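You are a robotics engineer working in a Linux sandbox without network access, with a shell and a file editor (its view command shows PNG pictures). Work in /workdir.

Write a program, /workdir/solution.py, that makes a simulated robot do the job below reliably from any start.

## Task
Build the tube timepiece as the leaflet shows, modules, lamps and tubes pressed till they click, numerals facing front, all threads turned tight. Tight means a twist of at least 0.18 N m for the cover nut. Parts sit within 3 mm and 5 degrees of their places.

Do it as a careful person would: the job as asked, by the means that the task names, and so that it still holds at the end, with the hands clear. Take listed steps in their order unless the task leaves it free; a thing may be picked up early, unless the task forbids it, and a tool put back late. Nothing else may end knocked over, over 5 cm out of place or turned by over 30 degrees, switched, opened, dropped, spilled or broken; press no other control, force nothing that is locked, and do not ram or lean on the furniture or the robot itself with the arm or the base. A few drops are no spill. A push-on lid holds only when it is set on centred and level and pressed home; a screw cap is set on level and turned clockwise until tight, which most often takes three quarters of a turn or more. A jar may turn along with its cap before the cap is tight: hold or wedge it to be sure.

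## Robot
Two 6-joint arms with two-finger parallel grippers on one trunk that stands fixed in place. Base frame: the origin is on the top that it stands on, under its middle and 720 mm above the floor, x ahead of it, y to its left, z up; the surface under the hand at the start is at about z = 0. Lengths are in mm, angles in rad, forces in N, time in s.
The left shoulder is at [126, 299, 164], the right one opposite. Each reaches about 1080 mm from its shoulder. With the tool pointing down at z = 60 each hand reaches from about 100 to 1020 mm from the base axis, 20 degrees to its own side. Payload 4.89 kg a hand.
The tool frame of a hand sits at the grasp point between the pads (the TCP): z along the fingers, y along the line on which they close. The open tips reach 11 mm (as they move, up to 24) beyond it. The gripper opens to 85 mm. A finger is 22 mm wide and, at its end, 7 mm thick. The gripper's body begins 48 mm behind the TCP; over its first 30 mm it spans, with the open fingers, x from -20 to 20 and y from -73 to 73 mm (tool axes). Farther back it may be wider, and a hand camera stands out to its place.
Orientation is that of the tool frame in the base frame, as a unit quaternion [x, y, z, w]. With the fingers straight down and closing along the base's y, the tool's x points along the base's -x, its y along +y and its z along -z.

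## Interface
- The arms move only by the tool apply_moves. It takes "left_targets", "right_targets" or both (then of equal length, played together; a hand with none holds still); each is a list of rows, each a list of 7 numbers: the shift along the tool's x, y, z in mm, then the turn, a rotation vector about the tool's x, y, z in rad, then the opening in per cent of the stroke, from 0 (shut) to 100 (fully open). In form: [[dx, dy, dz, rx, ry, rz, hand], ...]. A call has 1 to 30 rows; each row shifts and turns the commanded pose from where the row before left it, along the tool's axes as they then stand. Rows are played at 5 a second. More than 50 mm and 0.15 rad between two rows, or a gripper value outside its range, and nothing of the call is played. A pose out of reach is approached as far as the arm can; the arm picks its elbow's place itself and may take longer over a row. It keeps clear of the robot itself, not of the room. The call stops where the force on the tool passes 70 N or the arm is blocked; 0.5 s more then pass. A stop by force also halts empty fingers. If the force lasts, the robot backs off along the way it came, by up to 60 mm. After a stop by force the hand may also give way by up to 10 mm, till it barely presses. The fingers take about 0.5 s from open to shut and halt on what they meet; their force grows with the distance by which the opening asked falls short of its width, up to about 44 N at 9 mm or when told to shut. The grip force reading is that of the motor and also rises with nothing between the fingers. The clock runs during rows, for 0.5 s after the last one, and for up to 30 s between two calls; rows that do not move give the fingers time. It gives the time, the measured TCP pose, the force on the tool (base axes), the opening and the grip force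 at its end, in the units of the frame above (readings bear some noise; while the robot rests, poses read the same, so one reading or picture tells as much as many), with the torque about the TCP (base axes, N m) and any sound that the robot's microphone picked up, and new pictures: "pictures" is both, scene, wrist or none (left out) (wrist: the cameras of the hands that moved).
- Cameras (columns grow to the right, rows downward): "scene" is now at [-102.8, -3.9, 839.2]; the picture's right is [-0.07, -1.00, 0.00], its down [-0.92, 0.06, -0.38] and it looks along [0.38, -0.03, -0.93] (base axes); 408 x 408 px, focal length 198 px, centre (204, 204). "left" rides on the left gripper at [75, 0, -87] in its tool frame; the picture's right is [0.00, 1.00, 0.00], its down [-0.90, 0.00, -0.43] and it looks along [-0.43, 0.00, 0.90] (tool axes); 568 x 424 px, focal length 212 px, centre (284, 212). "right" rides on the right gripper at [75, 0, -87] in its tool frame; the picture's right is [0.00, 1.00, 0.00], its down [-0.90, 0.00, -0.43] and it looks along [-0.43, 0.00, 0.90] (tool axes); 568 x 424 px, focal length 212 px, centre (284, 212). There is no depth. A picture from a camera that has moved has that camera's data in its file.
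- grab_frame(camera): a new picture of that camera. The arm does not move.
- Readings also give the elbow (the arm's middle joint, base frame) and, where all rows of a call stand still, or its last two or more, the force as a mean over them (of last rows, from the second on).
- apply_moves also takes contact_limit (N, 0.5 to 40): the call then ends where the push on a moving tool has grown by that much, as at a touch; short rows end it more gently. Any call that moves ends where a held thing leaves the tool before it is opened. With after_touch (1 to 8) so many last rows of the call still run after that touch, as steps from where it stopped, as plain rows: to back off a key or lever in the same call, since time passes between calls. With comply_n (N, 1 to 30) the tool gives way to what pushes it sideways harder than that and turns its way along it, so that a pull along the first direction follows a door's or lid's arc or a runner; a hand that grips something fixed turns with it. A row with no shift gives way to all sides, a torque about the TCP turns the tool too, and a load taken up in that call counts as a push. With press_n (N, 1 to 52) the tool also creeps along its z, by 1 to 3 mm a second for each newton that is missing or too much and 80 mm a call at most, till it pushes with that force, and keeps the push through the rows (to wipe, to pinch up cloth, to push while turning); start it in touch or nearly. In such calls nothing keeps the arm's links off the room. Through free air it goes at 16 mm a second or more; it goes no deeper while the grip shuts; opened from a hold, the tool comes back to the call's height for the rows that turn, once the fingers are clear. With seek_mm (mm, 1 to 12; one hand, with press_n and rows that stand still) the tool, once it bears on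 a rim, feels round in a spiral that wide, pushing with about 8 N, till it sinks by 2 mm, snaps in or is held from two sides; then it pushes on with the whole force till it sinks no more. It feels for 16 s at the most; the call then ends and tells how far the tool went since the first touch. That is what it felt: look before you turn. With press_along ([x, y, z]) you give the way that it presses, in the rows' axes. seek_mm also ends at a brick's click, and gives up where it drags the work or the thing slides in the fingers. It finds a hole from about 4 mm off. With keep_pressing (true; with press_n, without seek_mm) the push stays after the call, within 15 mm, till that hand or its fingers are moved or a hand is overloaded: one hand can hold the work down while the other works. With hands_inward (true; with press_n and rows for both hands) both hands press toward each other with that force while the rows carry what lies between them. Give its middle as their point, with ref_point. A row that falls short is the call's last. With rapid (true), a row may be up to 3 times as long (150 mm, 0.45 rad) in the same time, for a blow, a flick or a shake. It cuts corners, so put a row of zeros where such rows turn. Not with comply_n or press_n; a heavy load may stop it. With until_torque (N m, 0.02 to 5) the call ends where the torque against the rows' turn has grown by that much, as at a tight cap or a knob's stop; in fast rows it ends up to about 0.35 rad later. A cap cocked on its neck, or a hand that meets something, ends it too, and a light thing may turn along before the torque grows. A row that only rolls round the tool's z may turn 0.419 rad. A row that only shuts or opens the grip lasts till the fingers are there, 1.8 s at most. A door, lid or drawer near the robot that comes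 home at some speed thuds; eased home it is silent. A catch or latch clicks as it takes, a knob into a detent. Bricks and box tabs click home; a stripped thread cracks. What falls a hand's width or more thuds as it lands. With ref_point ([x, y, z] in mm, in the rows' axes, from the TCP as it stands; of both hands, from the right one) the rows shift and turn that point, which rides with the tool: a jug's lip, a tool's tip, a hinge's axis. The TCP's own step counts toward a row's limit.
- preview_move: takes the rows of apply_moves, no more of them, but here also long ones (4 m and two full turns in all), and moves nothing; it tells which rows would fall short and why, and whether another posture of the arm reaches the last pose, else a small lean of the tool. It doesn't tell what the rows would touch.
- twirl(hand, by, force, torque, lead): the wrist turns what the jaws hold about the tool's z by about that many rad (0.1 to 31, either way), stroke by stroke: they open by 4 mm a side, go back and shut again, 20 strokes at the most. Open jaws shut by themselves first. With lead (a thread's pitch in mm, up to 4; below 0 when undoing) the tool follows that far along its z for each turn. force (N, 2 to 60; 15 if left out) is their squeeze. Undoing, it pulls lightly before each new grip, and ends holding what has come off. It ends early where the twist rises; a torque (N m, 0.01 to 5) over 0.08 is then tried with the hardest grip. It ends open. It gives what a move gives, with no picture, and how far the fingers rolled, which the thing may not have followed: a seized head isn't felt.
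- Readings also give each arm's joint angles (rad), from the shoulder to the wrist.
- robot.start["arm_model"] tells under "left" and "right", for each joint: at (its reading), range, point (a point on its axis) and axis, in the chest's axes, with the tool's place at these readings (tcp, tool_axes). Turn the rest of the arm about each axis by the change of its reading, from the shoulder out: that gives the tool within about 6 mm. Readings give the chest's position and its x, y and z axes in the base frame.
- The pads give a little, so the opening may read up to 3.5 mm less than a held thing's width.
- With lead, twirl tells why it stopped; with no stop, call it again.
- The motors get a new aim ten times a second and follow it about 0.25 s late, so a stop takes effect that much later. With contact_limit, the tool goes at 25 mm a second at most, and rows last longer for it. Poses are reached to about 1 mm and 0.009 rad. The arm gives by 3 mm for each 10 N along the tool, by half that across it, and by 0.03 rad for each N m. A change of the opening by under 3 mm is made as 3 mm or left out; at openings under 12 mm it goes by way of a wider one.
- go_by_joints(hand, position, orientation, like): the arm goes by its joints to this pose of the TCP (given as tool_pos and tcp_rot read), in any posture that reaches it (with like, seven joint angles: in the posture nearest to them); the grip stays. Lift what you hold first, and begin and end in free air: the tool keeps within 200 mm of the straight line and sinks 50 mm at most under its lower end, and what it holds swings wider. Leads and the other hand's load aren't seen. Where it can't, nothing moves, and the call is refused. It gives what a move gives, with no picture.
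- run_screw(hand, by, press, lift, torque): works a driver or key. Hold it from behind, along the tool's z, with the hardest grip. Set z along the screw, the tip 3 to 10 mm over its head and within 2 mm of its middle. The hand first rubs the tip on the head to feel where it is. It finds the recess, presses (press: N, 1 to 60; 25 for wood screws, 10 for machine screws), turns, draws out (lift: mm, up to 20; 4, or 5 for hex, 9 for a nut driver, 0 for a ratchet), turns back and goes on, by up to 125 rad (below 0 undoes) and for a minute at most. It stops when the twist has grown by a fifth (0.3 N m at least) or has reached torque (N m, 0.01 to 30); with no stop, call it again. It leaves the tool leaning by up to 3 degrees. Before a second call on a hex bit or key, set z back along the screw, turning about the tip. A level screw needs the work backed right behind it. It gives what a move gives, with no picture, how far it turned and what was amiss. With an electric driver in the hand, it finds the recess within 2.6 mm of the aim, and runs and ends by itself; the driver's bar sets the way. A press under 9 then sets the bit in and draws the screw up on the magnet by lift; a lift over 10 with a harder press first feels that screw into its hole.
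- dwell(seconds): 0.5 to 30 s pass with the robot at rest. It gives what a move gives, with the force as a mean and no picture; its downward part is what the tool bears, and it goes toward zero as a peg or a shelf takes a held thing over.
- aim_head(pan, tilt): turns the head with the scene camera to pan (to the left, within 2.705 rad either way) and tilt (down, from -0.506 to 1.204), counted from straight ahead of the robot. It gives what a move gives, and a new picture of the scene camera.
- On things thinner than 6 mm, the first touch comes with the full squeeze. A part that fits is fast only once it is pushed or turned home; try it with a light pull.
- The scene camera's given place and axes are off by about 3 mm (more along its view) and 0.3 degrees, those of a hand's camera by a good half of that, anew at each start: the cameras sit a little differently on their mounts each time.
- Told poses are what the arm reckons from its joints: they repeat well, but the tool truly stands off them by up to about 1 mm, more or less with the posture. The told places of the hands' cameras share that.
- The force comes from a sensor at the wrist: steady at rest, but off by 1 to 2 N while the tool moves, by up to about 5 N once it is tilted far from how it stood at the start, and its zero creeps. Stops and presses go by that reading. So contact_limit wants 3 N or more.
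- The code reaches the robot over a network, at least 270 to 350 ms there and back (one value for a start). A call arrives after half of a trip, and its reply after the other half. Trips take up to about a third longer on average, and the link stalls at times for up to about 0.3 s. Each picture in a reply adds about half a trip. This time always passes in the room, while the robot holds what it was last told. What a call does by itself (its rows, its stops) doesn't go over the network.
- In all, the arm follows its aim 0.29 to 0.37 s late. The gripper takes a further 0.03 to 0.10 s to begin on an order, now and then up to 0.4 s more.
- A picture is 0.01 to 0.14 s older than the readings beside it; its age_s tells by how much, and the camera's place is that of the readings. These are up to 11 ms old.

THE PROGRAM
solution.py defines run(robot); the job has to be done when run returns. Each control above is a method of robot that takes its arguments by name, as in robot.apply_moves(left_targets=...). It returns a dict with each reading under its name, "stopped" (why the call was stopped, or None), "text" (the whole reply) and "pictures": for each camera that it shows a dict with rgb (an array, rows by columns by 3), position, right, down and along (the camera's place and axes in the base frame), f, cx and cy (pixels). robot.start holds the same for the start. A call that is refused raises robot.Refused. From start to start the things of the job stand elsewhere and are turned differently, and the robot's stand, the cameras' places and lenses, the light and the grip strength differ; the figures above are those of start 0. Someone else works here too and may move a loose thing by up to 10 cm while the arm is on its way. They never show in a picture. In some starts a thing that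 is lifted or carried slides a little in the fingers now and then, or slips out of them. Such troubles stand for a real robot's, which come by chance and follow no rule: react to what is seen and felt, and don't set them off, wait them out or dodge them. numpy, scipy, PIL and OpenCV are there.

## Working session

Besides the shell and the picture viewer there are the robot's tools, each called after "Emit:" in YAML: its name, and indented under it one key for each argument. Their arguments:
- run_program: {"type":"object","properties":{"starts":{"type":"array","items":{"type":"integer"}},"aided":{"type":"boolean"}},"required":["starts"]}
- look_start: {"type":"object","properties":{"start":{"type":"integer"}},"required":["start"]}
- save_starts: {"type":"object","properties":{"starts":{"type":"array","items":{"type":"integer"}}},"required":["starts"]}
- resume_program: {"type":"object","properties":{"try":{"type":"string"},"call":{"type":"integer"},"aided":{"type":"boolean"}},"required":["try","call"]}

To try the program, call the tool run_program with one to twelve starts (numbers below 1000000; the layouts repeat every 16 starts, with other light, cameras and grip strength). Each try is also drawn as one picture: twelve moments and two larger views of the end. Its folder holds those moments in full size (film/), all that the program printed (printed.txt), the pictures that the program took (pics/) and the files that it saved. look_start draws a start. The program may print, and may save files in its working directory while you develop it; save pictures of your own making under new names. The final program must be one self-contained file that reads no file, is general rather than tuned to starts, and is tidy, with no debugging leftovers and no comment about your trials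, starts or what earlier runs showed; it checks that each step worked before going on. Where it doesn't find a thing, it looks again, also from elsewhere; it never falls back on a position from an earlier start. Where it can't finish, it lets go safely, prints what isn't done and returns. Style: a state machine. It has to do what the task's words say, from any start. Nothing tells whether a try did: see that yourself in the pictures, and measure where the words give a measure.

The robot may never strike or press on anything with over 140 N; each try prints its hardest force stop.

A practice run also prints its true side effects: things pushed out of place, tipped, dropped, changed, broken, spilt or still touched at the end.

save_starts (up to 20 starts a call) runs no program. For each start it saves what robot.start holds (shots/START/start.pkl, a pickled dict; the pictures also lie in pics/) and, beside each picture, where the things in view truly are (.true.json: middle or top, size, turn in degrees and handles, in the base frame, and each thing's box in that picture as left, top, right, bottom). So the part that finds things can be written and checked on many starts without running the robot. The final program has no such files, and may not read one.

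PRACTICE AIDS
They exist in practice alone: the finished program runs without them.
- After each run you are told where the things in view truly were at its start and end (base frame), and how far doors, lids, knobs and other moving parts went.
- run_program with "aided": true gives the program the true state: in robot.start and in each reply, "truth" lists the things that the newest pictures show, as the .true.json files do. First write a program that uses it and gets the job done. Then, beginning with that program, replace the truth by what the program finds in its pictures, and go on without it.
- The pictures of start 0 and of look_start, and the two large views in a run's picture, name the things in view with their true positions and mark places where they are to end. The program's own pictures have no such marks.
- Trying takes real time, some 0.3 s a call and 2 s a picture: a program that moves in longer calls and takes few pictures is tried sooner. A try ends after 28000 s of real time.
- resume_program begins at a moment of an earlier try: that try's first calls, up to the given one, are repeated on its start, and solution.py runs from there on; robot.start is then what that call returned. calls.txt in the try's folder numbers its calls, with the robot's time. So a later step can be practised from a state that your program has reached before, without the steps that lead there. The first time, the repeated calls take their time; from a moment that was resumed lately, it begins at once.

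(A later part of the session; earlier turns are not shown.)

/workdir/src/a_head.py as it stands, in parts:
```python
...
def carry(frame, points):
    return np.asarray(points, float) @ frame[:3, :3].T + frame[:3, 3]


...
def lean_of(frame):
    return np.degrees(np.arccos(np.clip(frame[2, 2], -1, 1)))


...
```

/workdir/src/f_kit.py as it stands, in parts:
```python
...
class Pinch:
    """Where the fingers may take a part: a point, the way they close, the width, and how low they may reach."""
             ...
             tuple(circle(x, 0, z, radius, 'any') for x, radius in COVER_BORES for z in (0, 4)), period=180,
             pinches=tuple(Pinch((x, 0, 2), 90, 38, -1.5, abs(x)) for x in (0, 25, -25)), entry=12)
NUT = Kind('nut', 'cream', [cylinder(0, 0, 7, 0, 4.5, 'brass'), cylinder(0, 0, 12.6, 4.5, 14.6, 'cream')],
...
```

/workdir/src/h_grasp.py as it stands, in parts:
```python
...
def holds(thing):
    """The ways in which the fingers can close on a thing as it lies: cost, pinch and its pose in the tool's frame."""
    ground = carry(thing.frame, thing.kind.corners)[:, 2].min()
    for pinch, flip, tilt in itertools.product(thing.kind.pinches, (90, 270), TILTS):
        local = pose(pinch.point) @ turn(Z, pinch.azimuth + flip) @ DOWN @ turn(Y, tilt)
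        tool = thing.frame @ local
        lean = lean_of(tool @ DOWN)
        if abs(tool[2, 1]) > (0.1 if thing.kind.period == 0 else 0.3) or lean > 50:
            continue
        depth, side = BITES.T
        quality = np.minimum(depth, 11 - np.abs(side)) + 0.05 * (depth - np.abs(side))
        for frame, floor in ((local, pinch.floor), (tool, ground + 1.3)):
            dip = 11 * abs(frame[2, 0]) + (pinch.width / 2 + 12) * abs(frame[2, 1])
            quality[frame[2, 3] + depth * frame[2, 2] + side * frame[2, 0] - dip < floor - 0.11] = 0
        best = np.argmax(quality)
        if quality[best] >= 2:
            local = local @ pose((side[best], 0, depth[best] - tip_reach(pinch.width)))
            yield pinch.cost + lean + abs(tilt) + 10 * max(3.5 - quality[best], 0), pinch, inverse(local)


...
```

```bash
cd /workdir && python - <<'E'
p='src/h_grasp.py'; s=open(p).read()
s=s.replace("    ground = carry(thing.frame, thing.kind.corners)[:, 2].min()\n","    ground = carry(thing.frame, thing.kind.corners)[:, 2].min() if lean_of(thing.frame) > 5 else -99\n")
open(p,'w').write(s)
p='src/f_kit.py'; s=open(p).read()
s=s.replace("pinches=tuple(Pinch((x, 0, 2), 90, 38, -1.5, abs(x)) for x in (0, 25, -25)), entry=12)","""pinches=tuple(Pinch((x, 0, z), 90, 38, z - 3.5, abs(x) + 9 * (z - 2))
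                           for x in (0, 25, -25) for z in (2, 4.3)), entry=12)""")
open(p,'w').write(s)
E
(python dev/p1.py 0 1 2 3 4 5 6 7 > /tmp/p1a & python dev/p1.py 8 9 10 11 12 13 14 15 > /tmp/p1b; wait); cat /tmp/p1a /tmp/p1b
```

```text
0 supp:L(6/6 c26 own22/53) cont:L time:L spac:L spac:L cove:L nut:L[4s] nut:R[3s] lamp:R lamp:R tube:R tube:R tube:R tube:L tube:L tube:L
1 supp:R(6/6 c42 own11/55) cont:R time:R spac:R spac:R cove:R nutSTAGE(l6 c21):R[7s] nut:L lamp:L lamp:L tube:L tube:L tube:L tube:L tube:L tube:L
2 supp:R(0/0 c23 own54/5) cont:R time:R spac:R spac:R cove:R nut:R[3s] nut:R lamp:R lamp:R tube:R tube:L(6/6 c23 own25/53) tube:L tube:L tube:L tube:L
3 supp:R cont:R time:R spac:L spac:R cove:R nut:R[4s] nut:R lamp:R lamp:L tube:L tube:L tube:L tube:L tube:L tube:L
8 supp:R(12/0 c46 own53/54) cont:R time:R(36/0 c47 own36/53) spac:L(12/12 c51 own1/54) spac:L(6/6 c29 own4/53) cove:L nutSTAGE(l0 cinf):L[3s] nut:L lamp:L lamp:L tube:R tube:R tube:R tube:L tube:L tube:L
9 supp:R cont:R time:R spac:R spac:L cove:L nut:L[4s] nut:L lamp:L lamp:L tube:L tube:L tube:R tube:R tube:L tube:L
10 supp:R(6/6 c38 own53/36) cont:R(12/12 c50 own52/53) time:L spacSTAGE(l0 cinf) NONE spac:R(12/12 c32 own25/52) cove:L nutSTAGE(l36 c84):L[4s] nut:L(0/0 c66 own33/13 st105) lamp:L lamp:L tube:L tube:L tube:L tube:L tube:L tube:LTraceback (most recent call last):
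  File "/workdir/dev/p1.py", line 26, in <module>
    for s in map(int,sys.argv[1:]): sim(s)
                                    ~~~^^^
  File "/workdir/dev/p1.py", line 14, in sim
    c,h,l=min(hs); tag='STAGE(%s%.0f c%.0f)'%(h[0],l,c); th.frame=upright(340,-150 if s!=10 else 100,th.frame[2,3] if kind is not NUT else 20)
          ~~~^^^^
ValueError: min() iterable argument is empty
Traceback (most recent call last):
  File "/workdir/dev/p1.py", line 26, in <module>
    for s in map(int,sys.argv[1:]): sim(s)
                                    ~~~^^^
  File "/workdir/dev/p1.py", line 14, in sim
    c,h,l=min(hs); tag='STAGE(%s%.0f c%.0f)'%(h[0],l,c); th.frame=upright(340,-150 if s!=10 else 100,th.frame[2,3] if kind is not NUT else 20)
          ~~~^^^^
ValueError: min() iterable argument is empty
```

```bash
cd /workdir && cat dev/prevfit.py; ls runs/*/ | grep -v -E "pkl|png|txt|film|pics|solution|:|^$" | sort | uniq -c; grep -l preview_move runs/*/solution.py | head -20
```

```text
import sys; sys.path.insert(0,'dev')
from kin0 import *
import json,re
def segd(a,b,c,d):
    t=np.linspace(0,1,60)[:,None]; P=a+(b-a)*t
    u=d-c; s=np.clip((P-c)@u/max(u@u,1e-9),0,1)[:,None]
    return np.linalg.norm(P-c-s*u,axis=1).min()
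def caps(h,q):
    c=chain(h,q); n=c['n']; R=c['R']; tz=R[:,2]; p=c['p']
    return dict(base=(c['B']-Z*164,c['B']-Z*100,75),sh=(c['B']-Z*100,c['B']+Z*20,60),u0=(c['S']-100*n,c['S']+20*n,60),u1=(c['S'],c['S']+400*c['u'],50),
      f0=(c['E']+20*n,c['E']+140*n,55),f1=(c['E']+10*c['f'],c['E']+390*c['f'],38),w1=(c['W1']-20*n,c['W1']+120*n,40),w2=(c['W2']-20*c['e'],c['W3'],40),w3=(c['W3']-20*tz,c['W3']+60*tz,40),
      g=(c['W3']+100*tz,p-85*tz,40),fing=(p+R@[0,-50,-50],p+R@[0,50,-50],23),fl=(p+R@[0,-50,-50],p+R@[0,-46,0],11),fr=(p+R@[0,50,-50],p+R@[0,46,0],11),cam=(p+R@[80,-10,-100],p+R@[80,10,-100],20))
D=json.load(open('runs/008_start0/prev.json'))
for d in D:
    m=re.search(r'\(row (\d+): (.*?); short by ([\d.]+) mm and ([\d.]+)',d['text'])
    if not m: print(d['tag'],d['text'][:100]); continue
    k=int(m[1]); a=np.array(d['P'][k-1][0]); b=np.array(d['P'][k][0]); R=np.array(d['P'][k][1])
    p=b+(a-b)/np.linalg.norm(a-b)*float(m[3])
    q=ik('right',p,R,d['tag']=='own1')
    if q is None: print(d['tag'],p,m[2],'noik'); continue
    A=caps('right',q); B=caps('left',d['ql']); res=[]
    names=list(A)
    for i,x in enumerate(names):
        for y in names[:i]:
            if (y in('base','sh','u0') and x in names[5:]) or (y=='u1' and x in names[6:]) or (y in ('f0','f1') and x in names[8:]):
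                res.append((segd(*A[x][:2],*A[y][:2])-A[x][2]-A[y][2],x+'-'+y))
        for y in B: res.append((segd(*A[x][:2],*B[y][:2])-A[x][2]-B[y][2],x+'-L'+y))
        res.append((segd(*A[x][:2],Z*0,Z*40)-A[x][2]-45,x+'-foot'))
        res.append((segd(*A[x][:2],np.array([-60,0,100.]),np.array([-130,0,800.]))-A[x][2]-20,x+'-mast'))
    res.sort()
    print(d['tag'],k,p.round().astype(int),m[2][-16:],m[4],q[[0,1,3,4,6]].round(2),[(int(v),n) for v,n in res[:2]])
      3 prev.json
     16 truth.json
runs/007_start0/solution.py
runs/008_start0/solution.py
runs/009_start9/solution.py
runs/020_start0/solution.py
runs/021_start0/solution.py
runs/023_start0/solution.py
runs/024_start0/solution.py
runs/025_start0/solution.py
runs/026_start0/solution.py
runs/027_start0/solution.py
runs/028_start0/solution.py
runs/029_start0/solution.py
runs/030_start0/solution.py
runs/031_start0/solution.py
```

```bash
cd /workdir && python dev/prevfit.py 2>&1 | cut -c1-170 | head -90; tail -32 runs/008_start0/solution.py
```

```text
own0 3 [ 191 -420  150] the robot's body 0.0 [-0.64 -0.79  2.51  1.39  0.32] [(23, 'fl-u0'), (30, 'fl-sh')]
own0 3 [ 322 -420   10] the robot's body 0.0 [-0.54 -0.22  2.77  2.56  1.4 ] [(31, 'w2-u1'), (37, 'w2-u0')]
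own0 3 [ 211 -420   10] the robot's body 0.0 [-0.48 -0.12  2.67  2.   -2.06] [(27, 'fr-base'), (41, 'fing-base')]
own0 3 [ 215 -420   60] the robot's body 0.0 [-0.57 -0.52  2.68  1.81 -1.45] [(25, 'fing-u0'), (37, 'fr-u0')]
own0 3 [ 223 -420   60] the robot's body 0.0 [-0.69 -0.77  2.75  1.83 -2.42] [(28, 'fing-u0'), (32, 'fr-base')]
own0 3 [ 204 -420   10] the robot's body 0.0 [-0.5  -0.14  2.68  2.    1.57] [(24, 'fl-base'), (38, 'fing-base')]
own0 3 [ 209 -420   30] the robot's body 0.0 [-0.49 -0.21  2.64  1.89  1.45] [(27, 'fl-base'), (42, 'fl-sh')]
own0 3 [ 211 -420  100] the robot's body 0.0 [-0.58 -0.63  2.6   1.63  0.76] [(22, 'cam-u0'), (30, 'fing-u0')]
own0 3 [ 169 -420   10] the robot's body 0.0 [-0.58 -0.28  2.77  1.98 -0.66] [(8, 'cam-u0'), (19, 'cam-sh')]
own0 3 [ 322 -420   10] the robot's body 0.0 [-0.54 -0.22  2.77  2.56 -0.23] [(31, 'w2-u1'), (37, 'w2-u0')]
own0 3 [ 308 -420   30] the robot's body 0.0 [-0.57 -0.38  2.77  2.39  0.93] [(32, 'w2-u1'), (39, 'w2-u0')]
own0 3 [ 212 -420   10] the robot's body 0.0 [-0.58 -0.34  2.78  2.09 -1.13] [(34, 'w2-u1'), (39, 'w1-sh')]
own0 3 [ 223 -420   10] the robot's body 0.0 [-0.55 -0.29  2.75  2.11 -0.05] [(22, 'cam-u0'), (36, 'cam-u1')]
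own0 3 [ 211 -420   30] the robot's body 0.0 [-0.48 -0.2   2.64  1.89 -2.33] [(30, 'fr-base'), (45, 'fr-sh')]
own0 3 [ 203 -420   30] the robot's body 0.0 [-0.6  -0.48  2.76  1.94 -1.16] [(34, 'fing-u0'), (37, 'cam-u0')]
own0 3 [ 196 -420  150] the robot's body 0.0 [-0.62 -0.76  2.5   1.41 -0.14] [(32, 'fr-u0'), (35, 'fing-u0')]
own0 3 [ 270 -420  150] the robot's body 0.0 [-0.69 -0.88  2.56  1.68 -1.58] [(22, 'f0-mast'), (34, 'fing-u0')]
own0 3 [ 216 -420  150] the robot's body 0.0 [-0.72 -0.91  2.54  1.47  0.05] [(13, 'f0-mast'), (28, 'cam-u0')]
own0 3 [ 248 -420   30] the robot's body 0.0 [-0.6  -0.5   2.77  2.11 -2.15] [(35, 'w2-u1'), (38, 'w1-sh')]
own0 3 [ 193 -420   10] the robot's body 0.0 [-0.52 -0.18  2.71  2.    0.13] [(19, 'cam-u0'), (33, 'fl-base')]
own0 3 [ 247 -420  100] the robot's body 0.0 [-0.61 -0.7   2.62  1.76  0.12] [(22, 'cam-u0'), (32, 'cam-u1')]
own0 3 [ 247 -420  100] the robot's body 0.0 [-0.61 -0.7   2.62  1.76  0.05] [(22, 'cam-u0'), (32, 'cam-u1')]
own0 3 [ 260 -420  100] the robot's body 0.0 [-0.73 -0.91  2.69  1.79 -2.3 ] [(11, 'f0-mast'), (28, 'fing-u0')]
own0 3 [ 322 -420   10] the robot's body 0.0 [-0.54 -0.22  2.77  2.56 -1.03] [(31, 'w2-u1'), (37, 'w2-u0')]
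own0 3 [ 322 -420   10] the robot's body 0.0 [-0.54 -0.22  2.77  2.56 -1.87] [(31, 'w2-u1'), (37, 'w2-u0')]
own0 3 [ 223 -420   30] the robot's body 0.0 [-0.55 -0.38  2.72  1.99  0.53] [(23, 'cam-u0'), (33, 'cam-u1')]
own0 3 [ 192 -420  100] the robot's body 0.0 [-0.52 -0.48  2.56  1.54  1.32] [(15, 'fl-u0'), (16, 'fing-u0')]
own0 3 [ 262 -420  100] the robot's body 0.0 [-0.73 -0.89  2.69  1.8   0.67] [(11, 'cam-u0'), (15, 'f0-mast')]
own0 3 [ 234 -420  150] the robot's body 0.0 [-0.65 -0.82  2.52  1.54 -1.82] [(24, 'fr-u0'), (25, 'fing-u0')]
own0 3 [ 265 -420  100] the robot's body 0.0 [-0.71 -0.87  2.69  1.82  1.08] [(21, 'f0-mast'), (28, 'fing-u0')]
own1 1 [ 375 -330  313] at the shoulder) 0.908 [-0.12  0.14  1.57  4.65  1.09] [(48, 'w3-f1'), (77, 'g-f1')]
own1 1 [ 366 -319  326] at the shoulder) 0.279 [-0.11  0.    1.62  4.77 -0.43] [(49, 'w3-f1'), (86, 'g-f1')]
own1 1 [ 366 -319  326] at the shoulder) 0.593 [-0.11  0.    1.62  4.77 -0.8 ] [(49, 'w3-f1'), (86, 'g-f1')]
own1 1 [ 366 -319  326] at the shoulder) 1.466 [-0.11  0.    1.62  4.77 -1.88] [(49, 'w3-f1'), (86, 'g-f1')]
own1 1 [ 366 -319  326] at the shoulder) 1.326 [-0.11  0.    1.62  4.77  1.47] [(49, 'w3-f1'), (86, 'g-f1')]
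own1 2 [ 450 -420  186] at the shoulder) 0.0 [-0.28  0.5   1.51  4.76 -1.97] [(48, 'w3-f1'), (78, 'g-f1')]
own1 1 [ 378 -333  309] at the shoulder) 1.326 [-0.13  0.15  1.57  4.66 -1.95] [(48, 'w3-f1'), (78, 'g-f1')]
own1 1 [ 376 -331  312] at the shoulder) 0.262 [-0.13  0.14  1.57  4.66  0.18] [(48, 'w3-f1'), (78, 'g-f1')]
own1 2 [ 450 -420  186] at the shoulder) 0.0 [-0.28  0.5   1.51  4.76 -2.24] [(48, 'w3-f1'), (78, 'g-f1')]
own1 2 [ 450 -420  108] at the shoulder) 0.0 [-0.26  0.71  1.5   4.77 -0.05] [(48, 'w3-f1'), (75, 'g-f1')]
own1 2 [ 450 -420  186] at the shoulder) 0.0 [-0.28  0.5   1.51  4.76 -0.25] [(48, 'w3-f1'), (78, 'g-f1')]
own1 1 [ 378 -334  308] at the shoulder) 0.82 [-0.13  0.15  1.58  4.67 -1.27] [(48, 'w3-f1'), (78, 'g-f1')]
own1 1 [ 378 -334  308] at the shoulder) 0.681 [-0.13  0.15  1.57  4.66 -1.07] [(48, 'w3-f1'), (78, 'g-f1')]
own1 2 [ 450 -420  186] at the shoulder) 0.0 [-0.28  0.5   1.51  4.76 -1.99] [(48, 'w3-f1'), (78, 'g-f1')]
own1 1 [ 366 -319  327] at the shoulder) 0.785 [-0.11  0.    1.62  4.76 -1.03] [(49, 'w3-f1'), (86, 'g-f1')]
own1 3 [ 396 -420  150] at the shoulder) 0.0 [-0.29  0.55  1.66  4.77 -2.11] [(48, 'w3-f1'), (74, 'g-f1')]
own1 1 [ 366 -319  326] at the shoulder) 1.222 [-0.11  0.    1.62  4.77 -1.57] [(49, 'w3-f1'), (86, 'g-f1')]
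own1 2 [ 450 -420  106] at the shoulder) 0.0 [-0.26  0.71  1.5   4.77 -2.04] [(48, 'w3-f1'), (75, 'g-f1')]
own1 1 [ 366 -319  326] at the shoulder) 1.588 [-0.11  0.    1.62  4.77 -2.  ] [(49, 'w3-f1'), (86, 'g-f1')]
own1 2 [ 450 -420  106] at the shoulder) 0.0 [-0.26  0.71  1.5   4.77 -1.5 ] [(48, 'w3-f1'), (75, 'g-f1')]
own1 1 [ 375 -330  313] at the shoulder) 0.82 [-0.12  0.14  1.57  4.65  0.95] [(48, 'w3-f1'), (77, 'g-f1')]
own1 3 [ 396 -420  150] at the shoulder) 0.0 [-0.29  0.55  1.66  4.77 -1.93] [(48, 'w3-f1'), (74, 'g-f1')]
own1 1 [ 366 -319  326] at the shoulder) 0.122 [-0.11  0.    1.62  4.77 -0.27] [(49, 'w3-f1'), (86, 'g-f1')]
own1 1 [ 377 -333  310] at the shoulder) 1.239 [-0.13  0.14  1.57  4.66 -1.85] [(48, 'w3-f1'), (78, 'g-f1')]
own1 1 [ 366 -319  327] at the shoulder) 0.785 [-0.11  0.    1.62  4.76 -1.04] [(49, 'w3-f1'), (86, 'g-f1')]
own1 2 [ 450 -420  186] at the shoulder) 0.0 [-0.28  0.5   1.51  4.76  1.63] [(48, 'w3-f1'), (78, 'g-f1')]
own1 2 [ 450 -420  186] at the shoulder) 0.0 [-0.28  0.5   1.51  4.76  1.68] [(48, 'w3-f1'), (78, 'g-f1')]
own1 2 [ 450 -420  186] at the shoulder) 0.0 [-0.28  0.5   1.51  4.76 -0.31] [(48, 'w3-f1'), (78, 'g-f1')]
own1 3 [ 396 -420  150] at the shoulder) 0.0 [-0.29  0.55  1.66  4.77  1.5 ] [(48, 'w3-f1'), (74, 'g-f1')]
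own1 2 [ 450 -420  106] at the shoulder) 0.0 [-0.26  0.71  1.5   4.77  1.52] [(48, 'w3-f1'), (75, 'g-f1')]
mast 3 [23 75 80] the robot's body 0.0 [1.37 0.2  2.1  2.29 1.11] [(5, 'fl-foot'), (6, 'cam-mast')]
mast 3 [102 -39  40] the robot's body 0.0 [1.1  0.04 2.43 2.47 0.21] [(10, 'fr-foot'), (12, 'fing-foot')]
mast 3 [ 53 -44  40] the robot's body 0.0 [ 1.23  0.02  2.45  2.47 -1.24] [(17, 'fing-foot'), (24, 'g-foot')]
mast 3 [ 95 -34  10] the robot's body 0.0 [1.13 0.14 2.45 2.59 2.33] [(5, 'fing-foot'), (15, 'fl-foot')]
mast 3 [ 53  50 150] the robot's body 0.0 [1.3  0.03 2.07 2.1  0.44] [(28, 'cam-mast'), (62, 'w2-mast')]
mast 3 [ 81 -34  80] the robot's body 0.0 [ 1.16 -0.06  2.38  2.32  0.27] [(4, 'fr-foot'), (31, 'fing-foot')]
mast 3 [106  20  40] the robot's body 0.0 [ 1.16  0.17  2.28  2.45 -0.97] [(10, 'fr-foot'), (13, 'fing-foot')]
mast 3 [ 65 -21  40] the robot's body 0.0 [ 1.22  0.07  2.39  2.47 -1.59] [(16, 'fing-foot'), (24, 'g-foot')]
mast 3 [84 56 10] the robot's body 0.0 [1.24 0.3  2.21 2.51 0.18] [(14, 'cam-foot'), (24, 'fing-foot')]
mast 3 [ 66 -15  80] the robot's body 0.0 [ 1.22 -0.01  2.33  2.32  2.32] [(3, 'fl-foot'), (31, 'fing-foot')]
mast 3 [113  52  10] the robot's body 0.0 [1.17 0.3  2.22 2.52 2.77] [(16, 'fing-foot'), (27, 'fl-foot')]
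mast 3 [ 12  53 150] the robot's body 0.0 [1.39 0.04 2.06 2.1  1.19] [(-10, 'cam-mast'), (29, 'w2-mast')]
mast 3 [ 66 -67  10] the robot's body 0.0 [1.16 0.06 2.54 2.6  1.21] [(5, 'fing-foot'), (14, 'fr-foot')]
mast 3 [123 -36  10] the robot's body 0.0 [ 1.06  0.14  2.45  2.59 -0.28] [(12, 'fing-foot'), (23, 'fr-foot')]
mast 3 [ -2 -60 150] the robot's body 0.0 [ 1.37 -0.25  2.31  2.06 -1.36] [(32, 'g-mast'), (40, 'w3-mast')]
mast 3 [-12 -70  80] the robot's body 0.0 [ 1.39 -0.14  2.45  2.31 -0.96] [(3, 'fl-foot'), (28, 'g-mast')]
mast 3 [96 -2 40] the robot's body 0.0 [1.16 0.12 2.34 2.46 0.9 ] [(36, 'fing-foot'), (37, 'cam-foot')]
mast 3 [78 44 40] the robot's body 0.0 [ 1.24  0.21  2.22  2.43 -1.65] [(10, 'fr-foot'), (14, 'fing-foot')]
mast 3 [100  58  10] the robot's body 0.0 [1.2  0.31 2.2  2.51 1.71] [(11, 'fing-foot'), (22, 'fl-foot')]
mast 3 [86  2 40] the robot's body 0.0 [ 1.19  0.12  2.33  2.46 -1.24] [(9, 'fr-foot'), (13, 'fing-foot')]
far 4 [199 254  80] et the other arm 0.0 [ 1.17  0.59  1.51  2.09 -1.81] [(39, 'g-Lu0'), (51, 'g-Lu1')]
far [300.         427.43238003 200.        ] joint 3 at its end (1 is at the shoulder) noik
far [300.         429.27649849 200.        ] joint 3 at its end (1 is at the shoulder) noik
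far 4 [182 397 150] et the other arm 0.0 [ 1.26  0.87  0.81  1.69 -1.43] [(23, 'fing-Lu0'), (30, 'fr-Lu0')]
far 4 [211 197  80] et the other arm 0.0 [1.12 0.48 1.69 2.16 1.28] [(6, 'cam-Lu0'), (27, 'cam-Lu1')]
far 4 [218 386 150] et the other arm 0.0 [ 1.21  0.86  0.84  1.7  -0.4 ] [(30, 'fing-Lu0'), (32, 'fing-Lsh')]
far [300.         428.38440285 200.        ] joint 3 at its end (1 is at the shoulder) noik
far 4 [214 341  10] the robot's body 0.0 [1.2  0.86 1.22 2.08 0.04] [(25, 'fing-Lbase'), (37, 'fr-Lbase')]
far 4 [200 323  80] et the other arm 0.0 [1.21 0.73 1.25 1.98 0.2 ] [(10, 'cam-Lu0'), (20, 'fing-Lu0')]
far [300.         427.04108873 200.        ] joint 3 at its end (1 is at the shoulder) noik
        for p,R in pts:
            p=np.array(p,float); P.append((p.tolist(),R.tolist()))
            rows.append([*map(float,R0.T@(p-p0)),*map(float,Rot.from_matrix(R0.T@R).as_rotvec()),100]); p0,R0=p,R
        r=robot.preview_move(**{h+'_targets':rows})
        out.append(dict(h=h,P=P,text=r['text'],tag=tag,ql=b.last['left_joint angles'],qr=b.last['right_joint angles']))
        json.dump(out,open('prev.json','w'))
    def joints(h,q):
        c=chain(h,q)
        b.last=robot.go_by_joints(hand=h,position=c['p'].tolist(),orientation=Rot.from_matrix(c['R']).as_quat().tolist(),like=list(q))
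        print(h,q,b.last[h+'_joint angles'],b.last['stopped'],b.last['time_s'],np.round(b.pose(h)[0]-c['p'],1))
    Ry=lambda a: Rot.from_euler('y',a).as_matrix()
    b.move('right',[350,-300,300],down(0))
    b.move('left',[350,350,350],down(0))
    for flip in (0,1):
        if flip:
            q=ik('right',np.array([350,-300,350.]),down(np.pi),True); print(q)
            try: joints('right',q)
            except robot.Refused as e: print('refused',e)
        for k in range(30):
            z=rng.choice([10,10,30,60,100,150]); yaw=rng.uniform(-2,2)+np.pi*flip; tilt=rng.choice([0,0,.2,.4,.6])
            R=Ry(tilt)@down(yaw)
            prev('right',[([450,-420,200],R),([450,-420,z],R),([100,-420,z],R)],'own%d'%flip)
    q=ik('right',np.array([350,-300,350.]),down(0)); joints('right',q)
    for k in range(20):
        z=rng.choice([10,40,80,150]); R=down(rng.uniform(-1.8,3)); y=rng.uniform(-80,80)
        prev('right',[([300,y,200],R),([300,y,z],R),([-50,y,z],R)],'mast')
    for q0 in (0.0,-1.0,-2.0,-2.8,1.0):
        for qq in np.linspace(b.last['left_joint angles'][0],q0,4)[1:]:
            joints('left',[qq,-0.3,0,1.3,1.0,1.571,0])
        for k in range(14):
            z=rng.choice([10,40,80,150]); R=down(rng.uniform(-1.2,3)); y=rng.uniform(150,480)
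            prev('right',[([300,0,200],R),([300,y,200],R),([300,y,z],R),([-50,y,z],R)],'far')
```

```bash
cd /workdir && ls src dev && wc -l src/*.py && cat mk.sh && cat src/a_head.py src/b_arm.py
```

```text
dev:
base.py
c1.py
c2.py
d1.py
e1.py
e10.py
e11.py
e12.py
e13.py
e14.py
e15.py
e16.py
e17.py
e18.py
e19.py
e2.py
e20.py
e21.py
e22.py
e23.py
e3.py
e4.py
e5.py
e6.py
e7.py
e8.py
e9.py
g1.py
g2.py
g3.py
g4.py
g5.py
geo.py
gfit.py
kin0.py
layouts.py
lib.py
oldprims.py
p1.py
prevfit.py
show.py
t1.py
t2.py
t3.py
t4.py
t5.py
t6.py
t7.py
truth.py
x_body.py
x_rig.py

src:
a_head.py
b_arm.py
c_space.py
d_body.py
e_see.py
f_kit.py
g_find.py
h_grasp.py
   76 src/a_head.py
   84 src/b_arm.py
  201 src/c_space.py
  129 src/d_body.py
  274 src/e_see.py
  139 src/f_kit.py
  159 src/g_find.py
  119 src/h_grasp.py
 1181 total
#!/bin/sh
# usage: mk.sh experiment.py  -> solution.py from the library parts and an experiment
cd /workdir && cat src/[a-f]_*.py dev/x_rig.py "$@" > solution.py
"""Builds the tube timepiece: modules, spacers, cover, nuts, lamps and tubes, in the leaflet's order.

Lengths are in mm. A pose is a 4 x 4 matrix in the base frame. One arm works at a time while the
other stands upright. Every part is measured with the hand camera before it is taken, measured again
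in the hand against the plinth, set in by touch, and checked before the next one is begun.
"""
import itertools
import re
from dataclasses import dataclass, field, replace
from functools import cached_property

import cv2
import numpy as np
from scipy import ndimage
from scipy.spatial.transform import Rotation

HANDS = ('right', 'left')
X, Y, Z = np.eye(3)


# ---------------------------------------------------------------- poses

def pose(position=(0, 0, 0), rotation=np.eye(3)):
    result = np.eye(4)
    result[:3, :3], result[:3, 3] = rotation, position
    return result


def turn(axis, degrees):
    return pose(rotation=Rotation.from_rotvec(np.multiply(axis, np.radians(degrees))).as_matrix())


def upright(x, y, z=0.0, yaw=0.0):
    return pose((x, y, z)) @ turn(Z, yaw)


def shifted(frame, offset):
    return pose(offset) @ frame


def inverse(frame):
    return pose(-frame[:3, :3].T @ frame[:3, 3], frame[:3, :3].T)


def carry(frame, points):
    return np.asarray(points, float) @ frame[:3, :3].T + frame[:3, 3]


def yaw_of(frame):
    return np.degrees(np.arctan2(frame[1, 0] - frame[0, 1], frame[0, 0] + frame[1, 1]))


def lean_of(frame):
    return np.degrees(np.arccos(np.clip(frame[2, 2], -1, 1)))


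def wrap(degrees, period=360):
    return (degrees + period / 2) % period - period / 2


def angle_between(a, b):
    return np.degrees(np.arccos(np.clip((np.trace(a[:3, :3].T @ b[:3, :3]) - 1) / 2, -1, 1)))


def distance(a, b):
    return np.linalg.norm(a[:3, 3] - b[:3, 3])


def straight(start, goal, step, degrees=8.0):
    count = max(1, int(np.ceil(distance(start, goal) / step)), int(np.ceil(angle_between(start, goal) / degrees)))
    spin = Rotation.from_matrix(goal[:3, :3] @ start[:3, :3].T).as_rotvec()
    return [pose(start[:3, 3] + s * (goal[:3, 3] - start[:3, 3]),
                 Rotation.from_rotvec(s * spin).as_matrix() @ start[:3, :3]) for s in np.arange(1, count + 1) / count]


DOWN = turn(Y, 180)


# ---------------------------------------------------------------- the arms' geometry

SHOULDER = np.array([60.0, -420.0, 164.0])
CAMERA = np.array([75.0, 0.0, -87.0])
MIRROR = {'right': np.diag([1.0, 1, 1, 1]), 'left': np.diag([1.0, -1, 1, 1])}
JOINT_LOW = np.array([-2.9, -1.55, 0.25, -1.05, 0.3, -3.0])
JOINT_HIGH = np.array([2.9, 1.85, 2.76, 4.6, 2.84, 3.0])
PARKED = np.array([1.57, 0.0, 0.6, 3.5, 1.57, 0.0])
LINKS = {'foot': (75, 2), 'column': (60, 3), 'shoulder': (60, 3), 'upper': (50, 10), 'elbow': (55, 3),
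         'fore': (38, 11), 'wrist1': (40, 4), 'wrist2': (40, 4), 'gripper': (40, 6), 'knuckles': (23, 5),
         'pads': (11, 3), 'camera': (20, 2)}
LINK_OF = np.repeat(np.arange(len(LINKS)), [count for _, count in LINKS.values()])
RADII = np.array([radius for radius, _ in LINKS.values()], float)[LINK_OF]
ALONG = np.concatenate([np.linspace(0, 1, count) for _, count in LINKS.values()])[:, None]
MAY_MEET = np.array([5, 5, 5, 6, 8, 8, 99, 99, 99, 99, 99, 99])[LINK_OF][:, None] <= LINK_OF
MAST = np.vstack([[[0, 0, 0, 45], [0, 0, 40, 45], [-110, 0, 840, 70]],
                  np.linspace([-50, 0, 90, 20], [-130, 0, 800, 20], 24)])


def forward(hand, q):
    """The tool's pose, and spheres that fill the arm, at the six joint angles q."""
    ahead = np.array([np.cos(q[0]), np.sin(q[0]), 0])
    side = np.array([-ahead[1], ahead[0], 0])
    pitch = q[1] + q[2] - q[3] + np.pi / 2
    upper, fore, wrist, level = (np.sin(a) * ahead + np.cos(a) * Z
                                 for a in (q[1], q[1] + q[2], pitch, pitch + np.pi / 2))
    shoulder = SHOULDER + 138 * side
    elbow = shoulder + 425 * upper - 131 * side
    first = elbow + 392 * fore
    second = first + 127 * side
    third = second + 100 * wrist
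    z = level * np.sin(q[4]) + side * np.cos(q[4])
    x = (side * np.sin(q[4]) - level * np.cos(q[4])) * np.sin(q[5]) - wrist * np.cos(q[5])
    y = (side * np.sin(q[4]) - level * np.cos(q[4])) * np.cos(q[5]) + wrist * np.sin(q[5])
    tcp = third + 242 * z
    ends = np.array([
        (SHOULDER - 164 * Z, SHOULDER - 100 * Z), (SHOULDER - 100 * Z, SHOULDER + 20 * Z),
        (shoulder - 100 * side, shoulder + 20 * side), (shoulder, shoulder + 400 * upper),
        (elbow + 20 * side, elbow + 140 * side), (elbow, first), (first - 20 * side, second),
        (second - 20 * wrist, third), (third - 20 * z, tcp - 85 * z),
        (tcp - 50 * (z + y), tcp - 50 * (z - y)), (tcp + 10 * z - 18 * y, tcp + 10 * z + 18 * y),
        (tcp + 80 * x - 100 * z - 10 * y, tcp + 80 * x - 100 * z + 10 * y)])[LINK_OF]
    mirror = MIRROR[hand]
    spheres = (ends[:, 0] + ALONG * (ends[:, 1] - ends[:, 0])) @ mirror[:3, :3]
    return mirror @ pose(tcp, np.column_stack([x, y, z])) @ mirror, spheres


def joints_for(hand, tool):
    """The joint angles of the elbow-up posture for this tool pose, or None if it is out of range."""
    tool = MIRROR[hand] @ tool @ MIRROR[hand]
    x, z = tool[:3, 0], tool[:3, 2]
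    third = tool[:3, 3] - 242 * z - SHOULDER
    radius = np.hypot(third[0], third[1])
    if radius < 150:
        return None
    heading = wrap(np.arctan2(third[1], third[0]) - np.arcsin(134 / radius), 2 * np.pi)
    ahead = np.array([np.cos(heading), np.sin(heading), 0])
    side = np.array([-ahead[1], ahead[0], 0])
    swing = np.arccos(np.clip(z @ side, -1, 1))
    pitch = np.arctan2(z @ ahead, z[2]) - np.pi / 2
    wrist = np.sin(pitch) * ahead + np.cos(pitch) * Z
    level = np.cos(pitch) * ahead - np.sin(pitch) * Z
    first = third - 100 * wrist
    cosine = ((first @ ahead) ** 2 + first[2] ** 2 - 425 ** 2 - 392 ** 2) / (2 * 425 * 392)
    if abs(cosine) > 1:
        return None
    bend = np.arccos(cosine)
    lift = np.arctan2(first @ ahead, first[2]) - np.arctan2(392 * np.sin(bend), 425 + 392 * cosine)
    roll = np.arctan2(x @ (side * np.sin(swing) - level * np.cos(swing)), -x @ wrist)
    q = np.array([heading, lift, bend, (lift + bend + np.pi / 2 - pitch + 1.3) % (2 * np.pi) - 1.3, swing, roll])
    return q if np.all((q >= JOINT_LOW) & (q <= JOINT_HIGH)) else None


def gaps(a, b):
    return np.sqrt(np.maximum((a * a).sum(1)[:, None] + (b * b).sum(1) - 2 * a @ b.T, 0))


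def self_clearance(spheres, others):
    """How much room an arm has beyond what the robot keeps from itself."""
    return min((gaps(spheres, spheres) - RADII[:, None] - RADII)[MAY_MEET].min() - 30,
               (gaps(spheres, others) - RADII[:, None] - RADII).min() - 35,
               (gaps(spheres, MAST[:, :3]) - RADII[:, None] - MAST[:, 3]).min() - 20)
```

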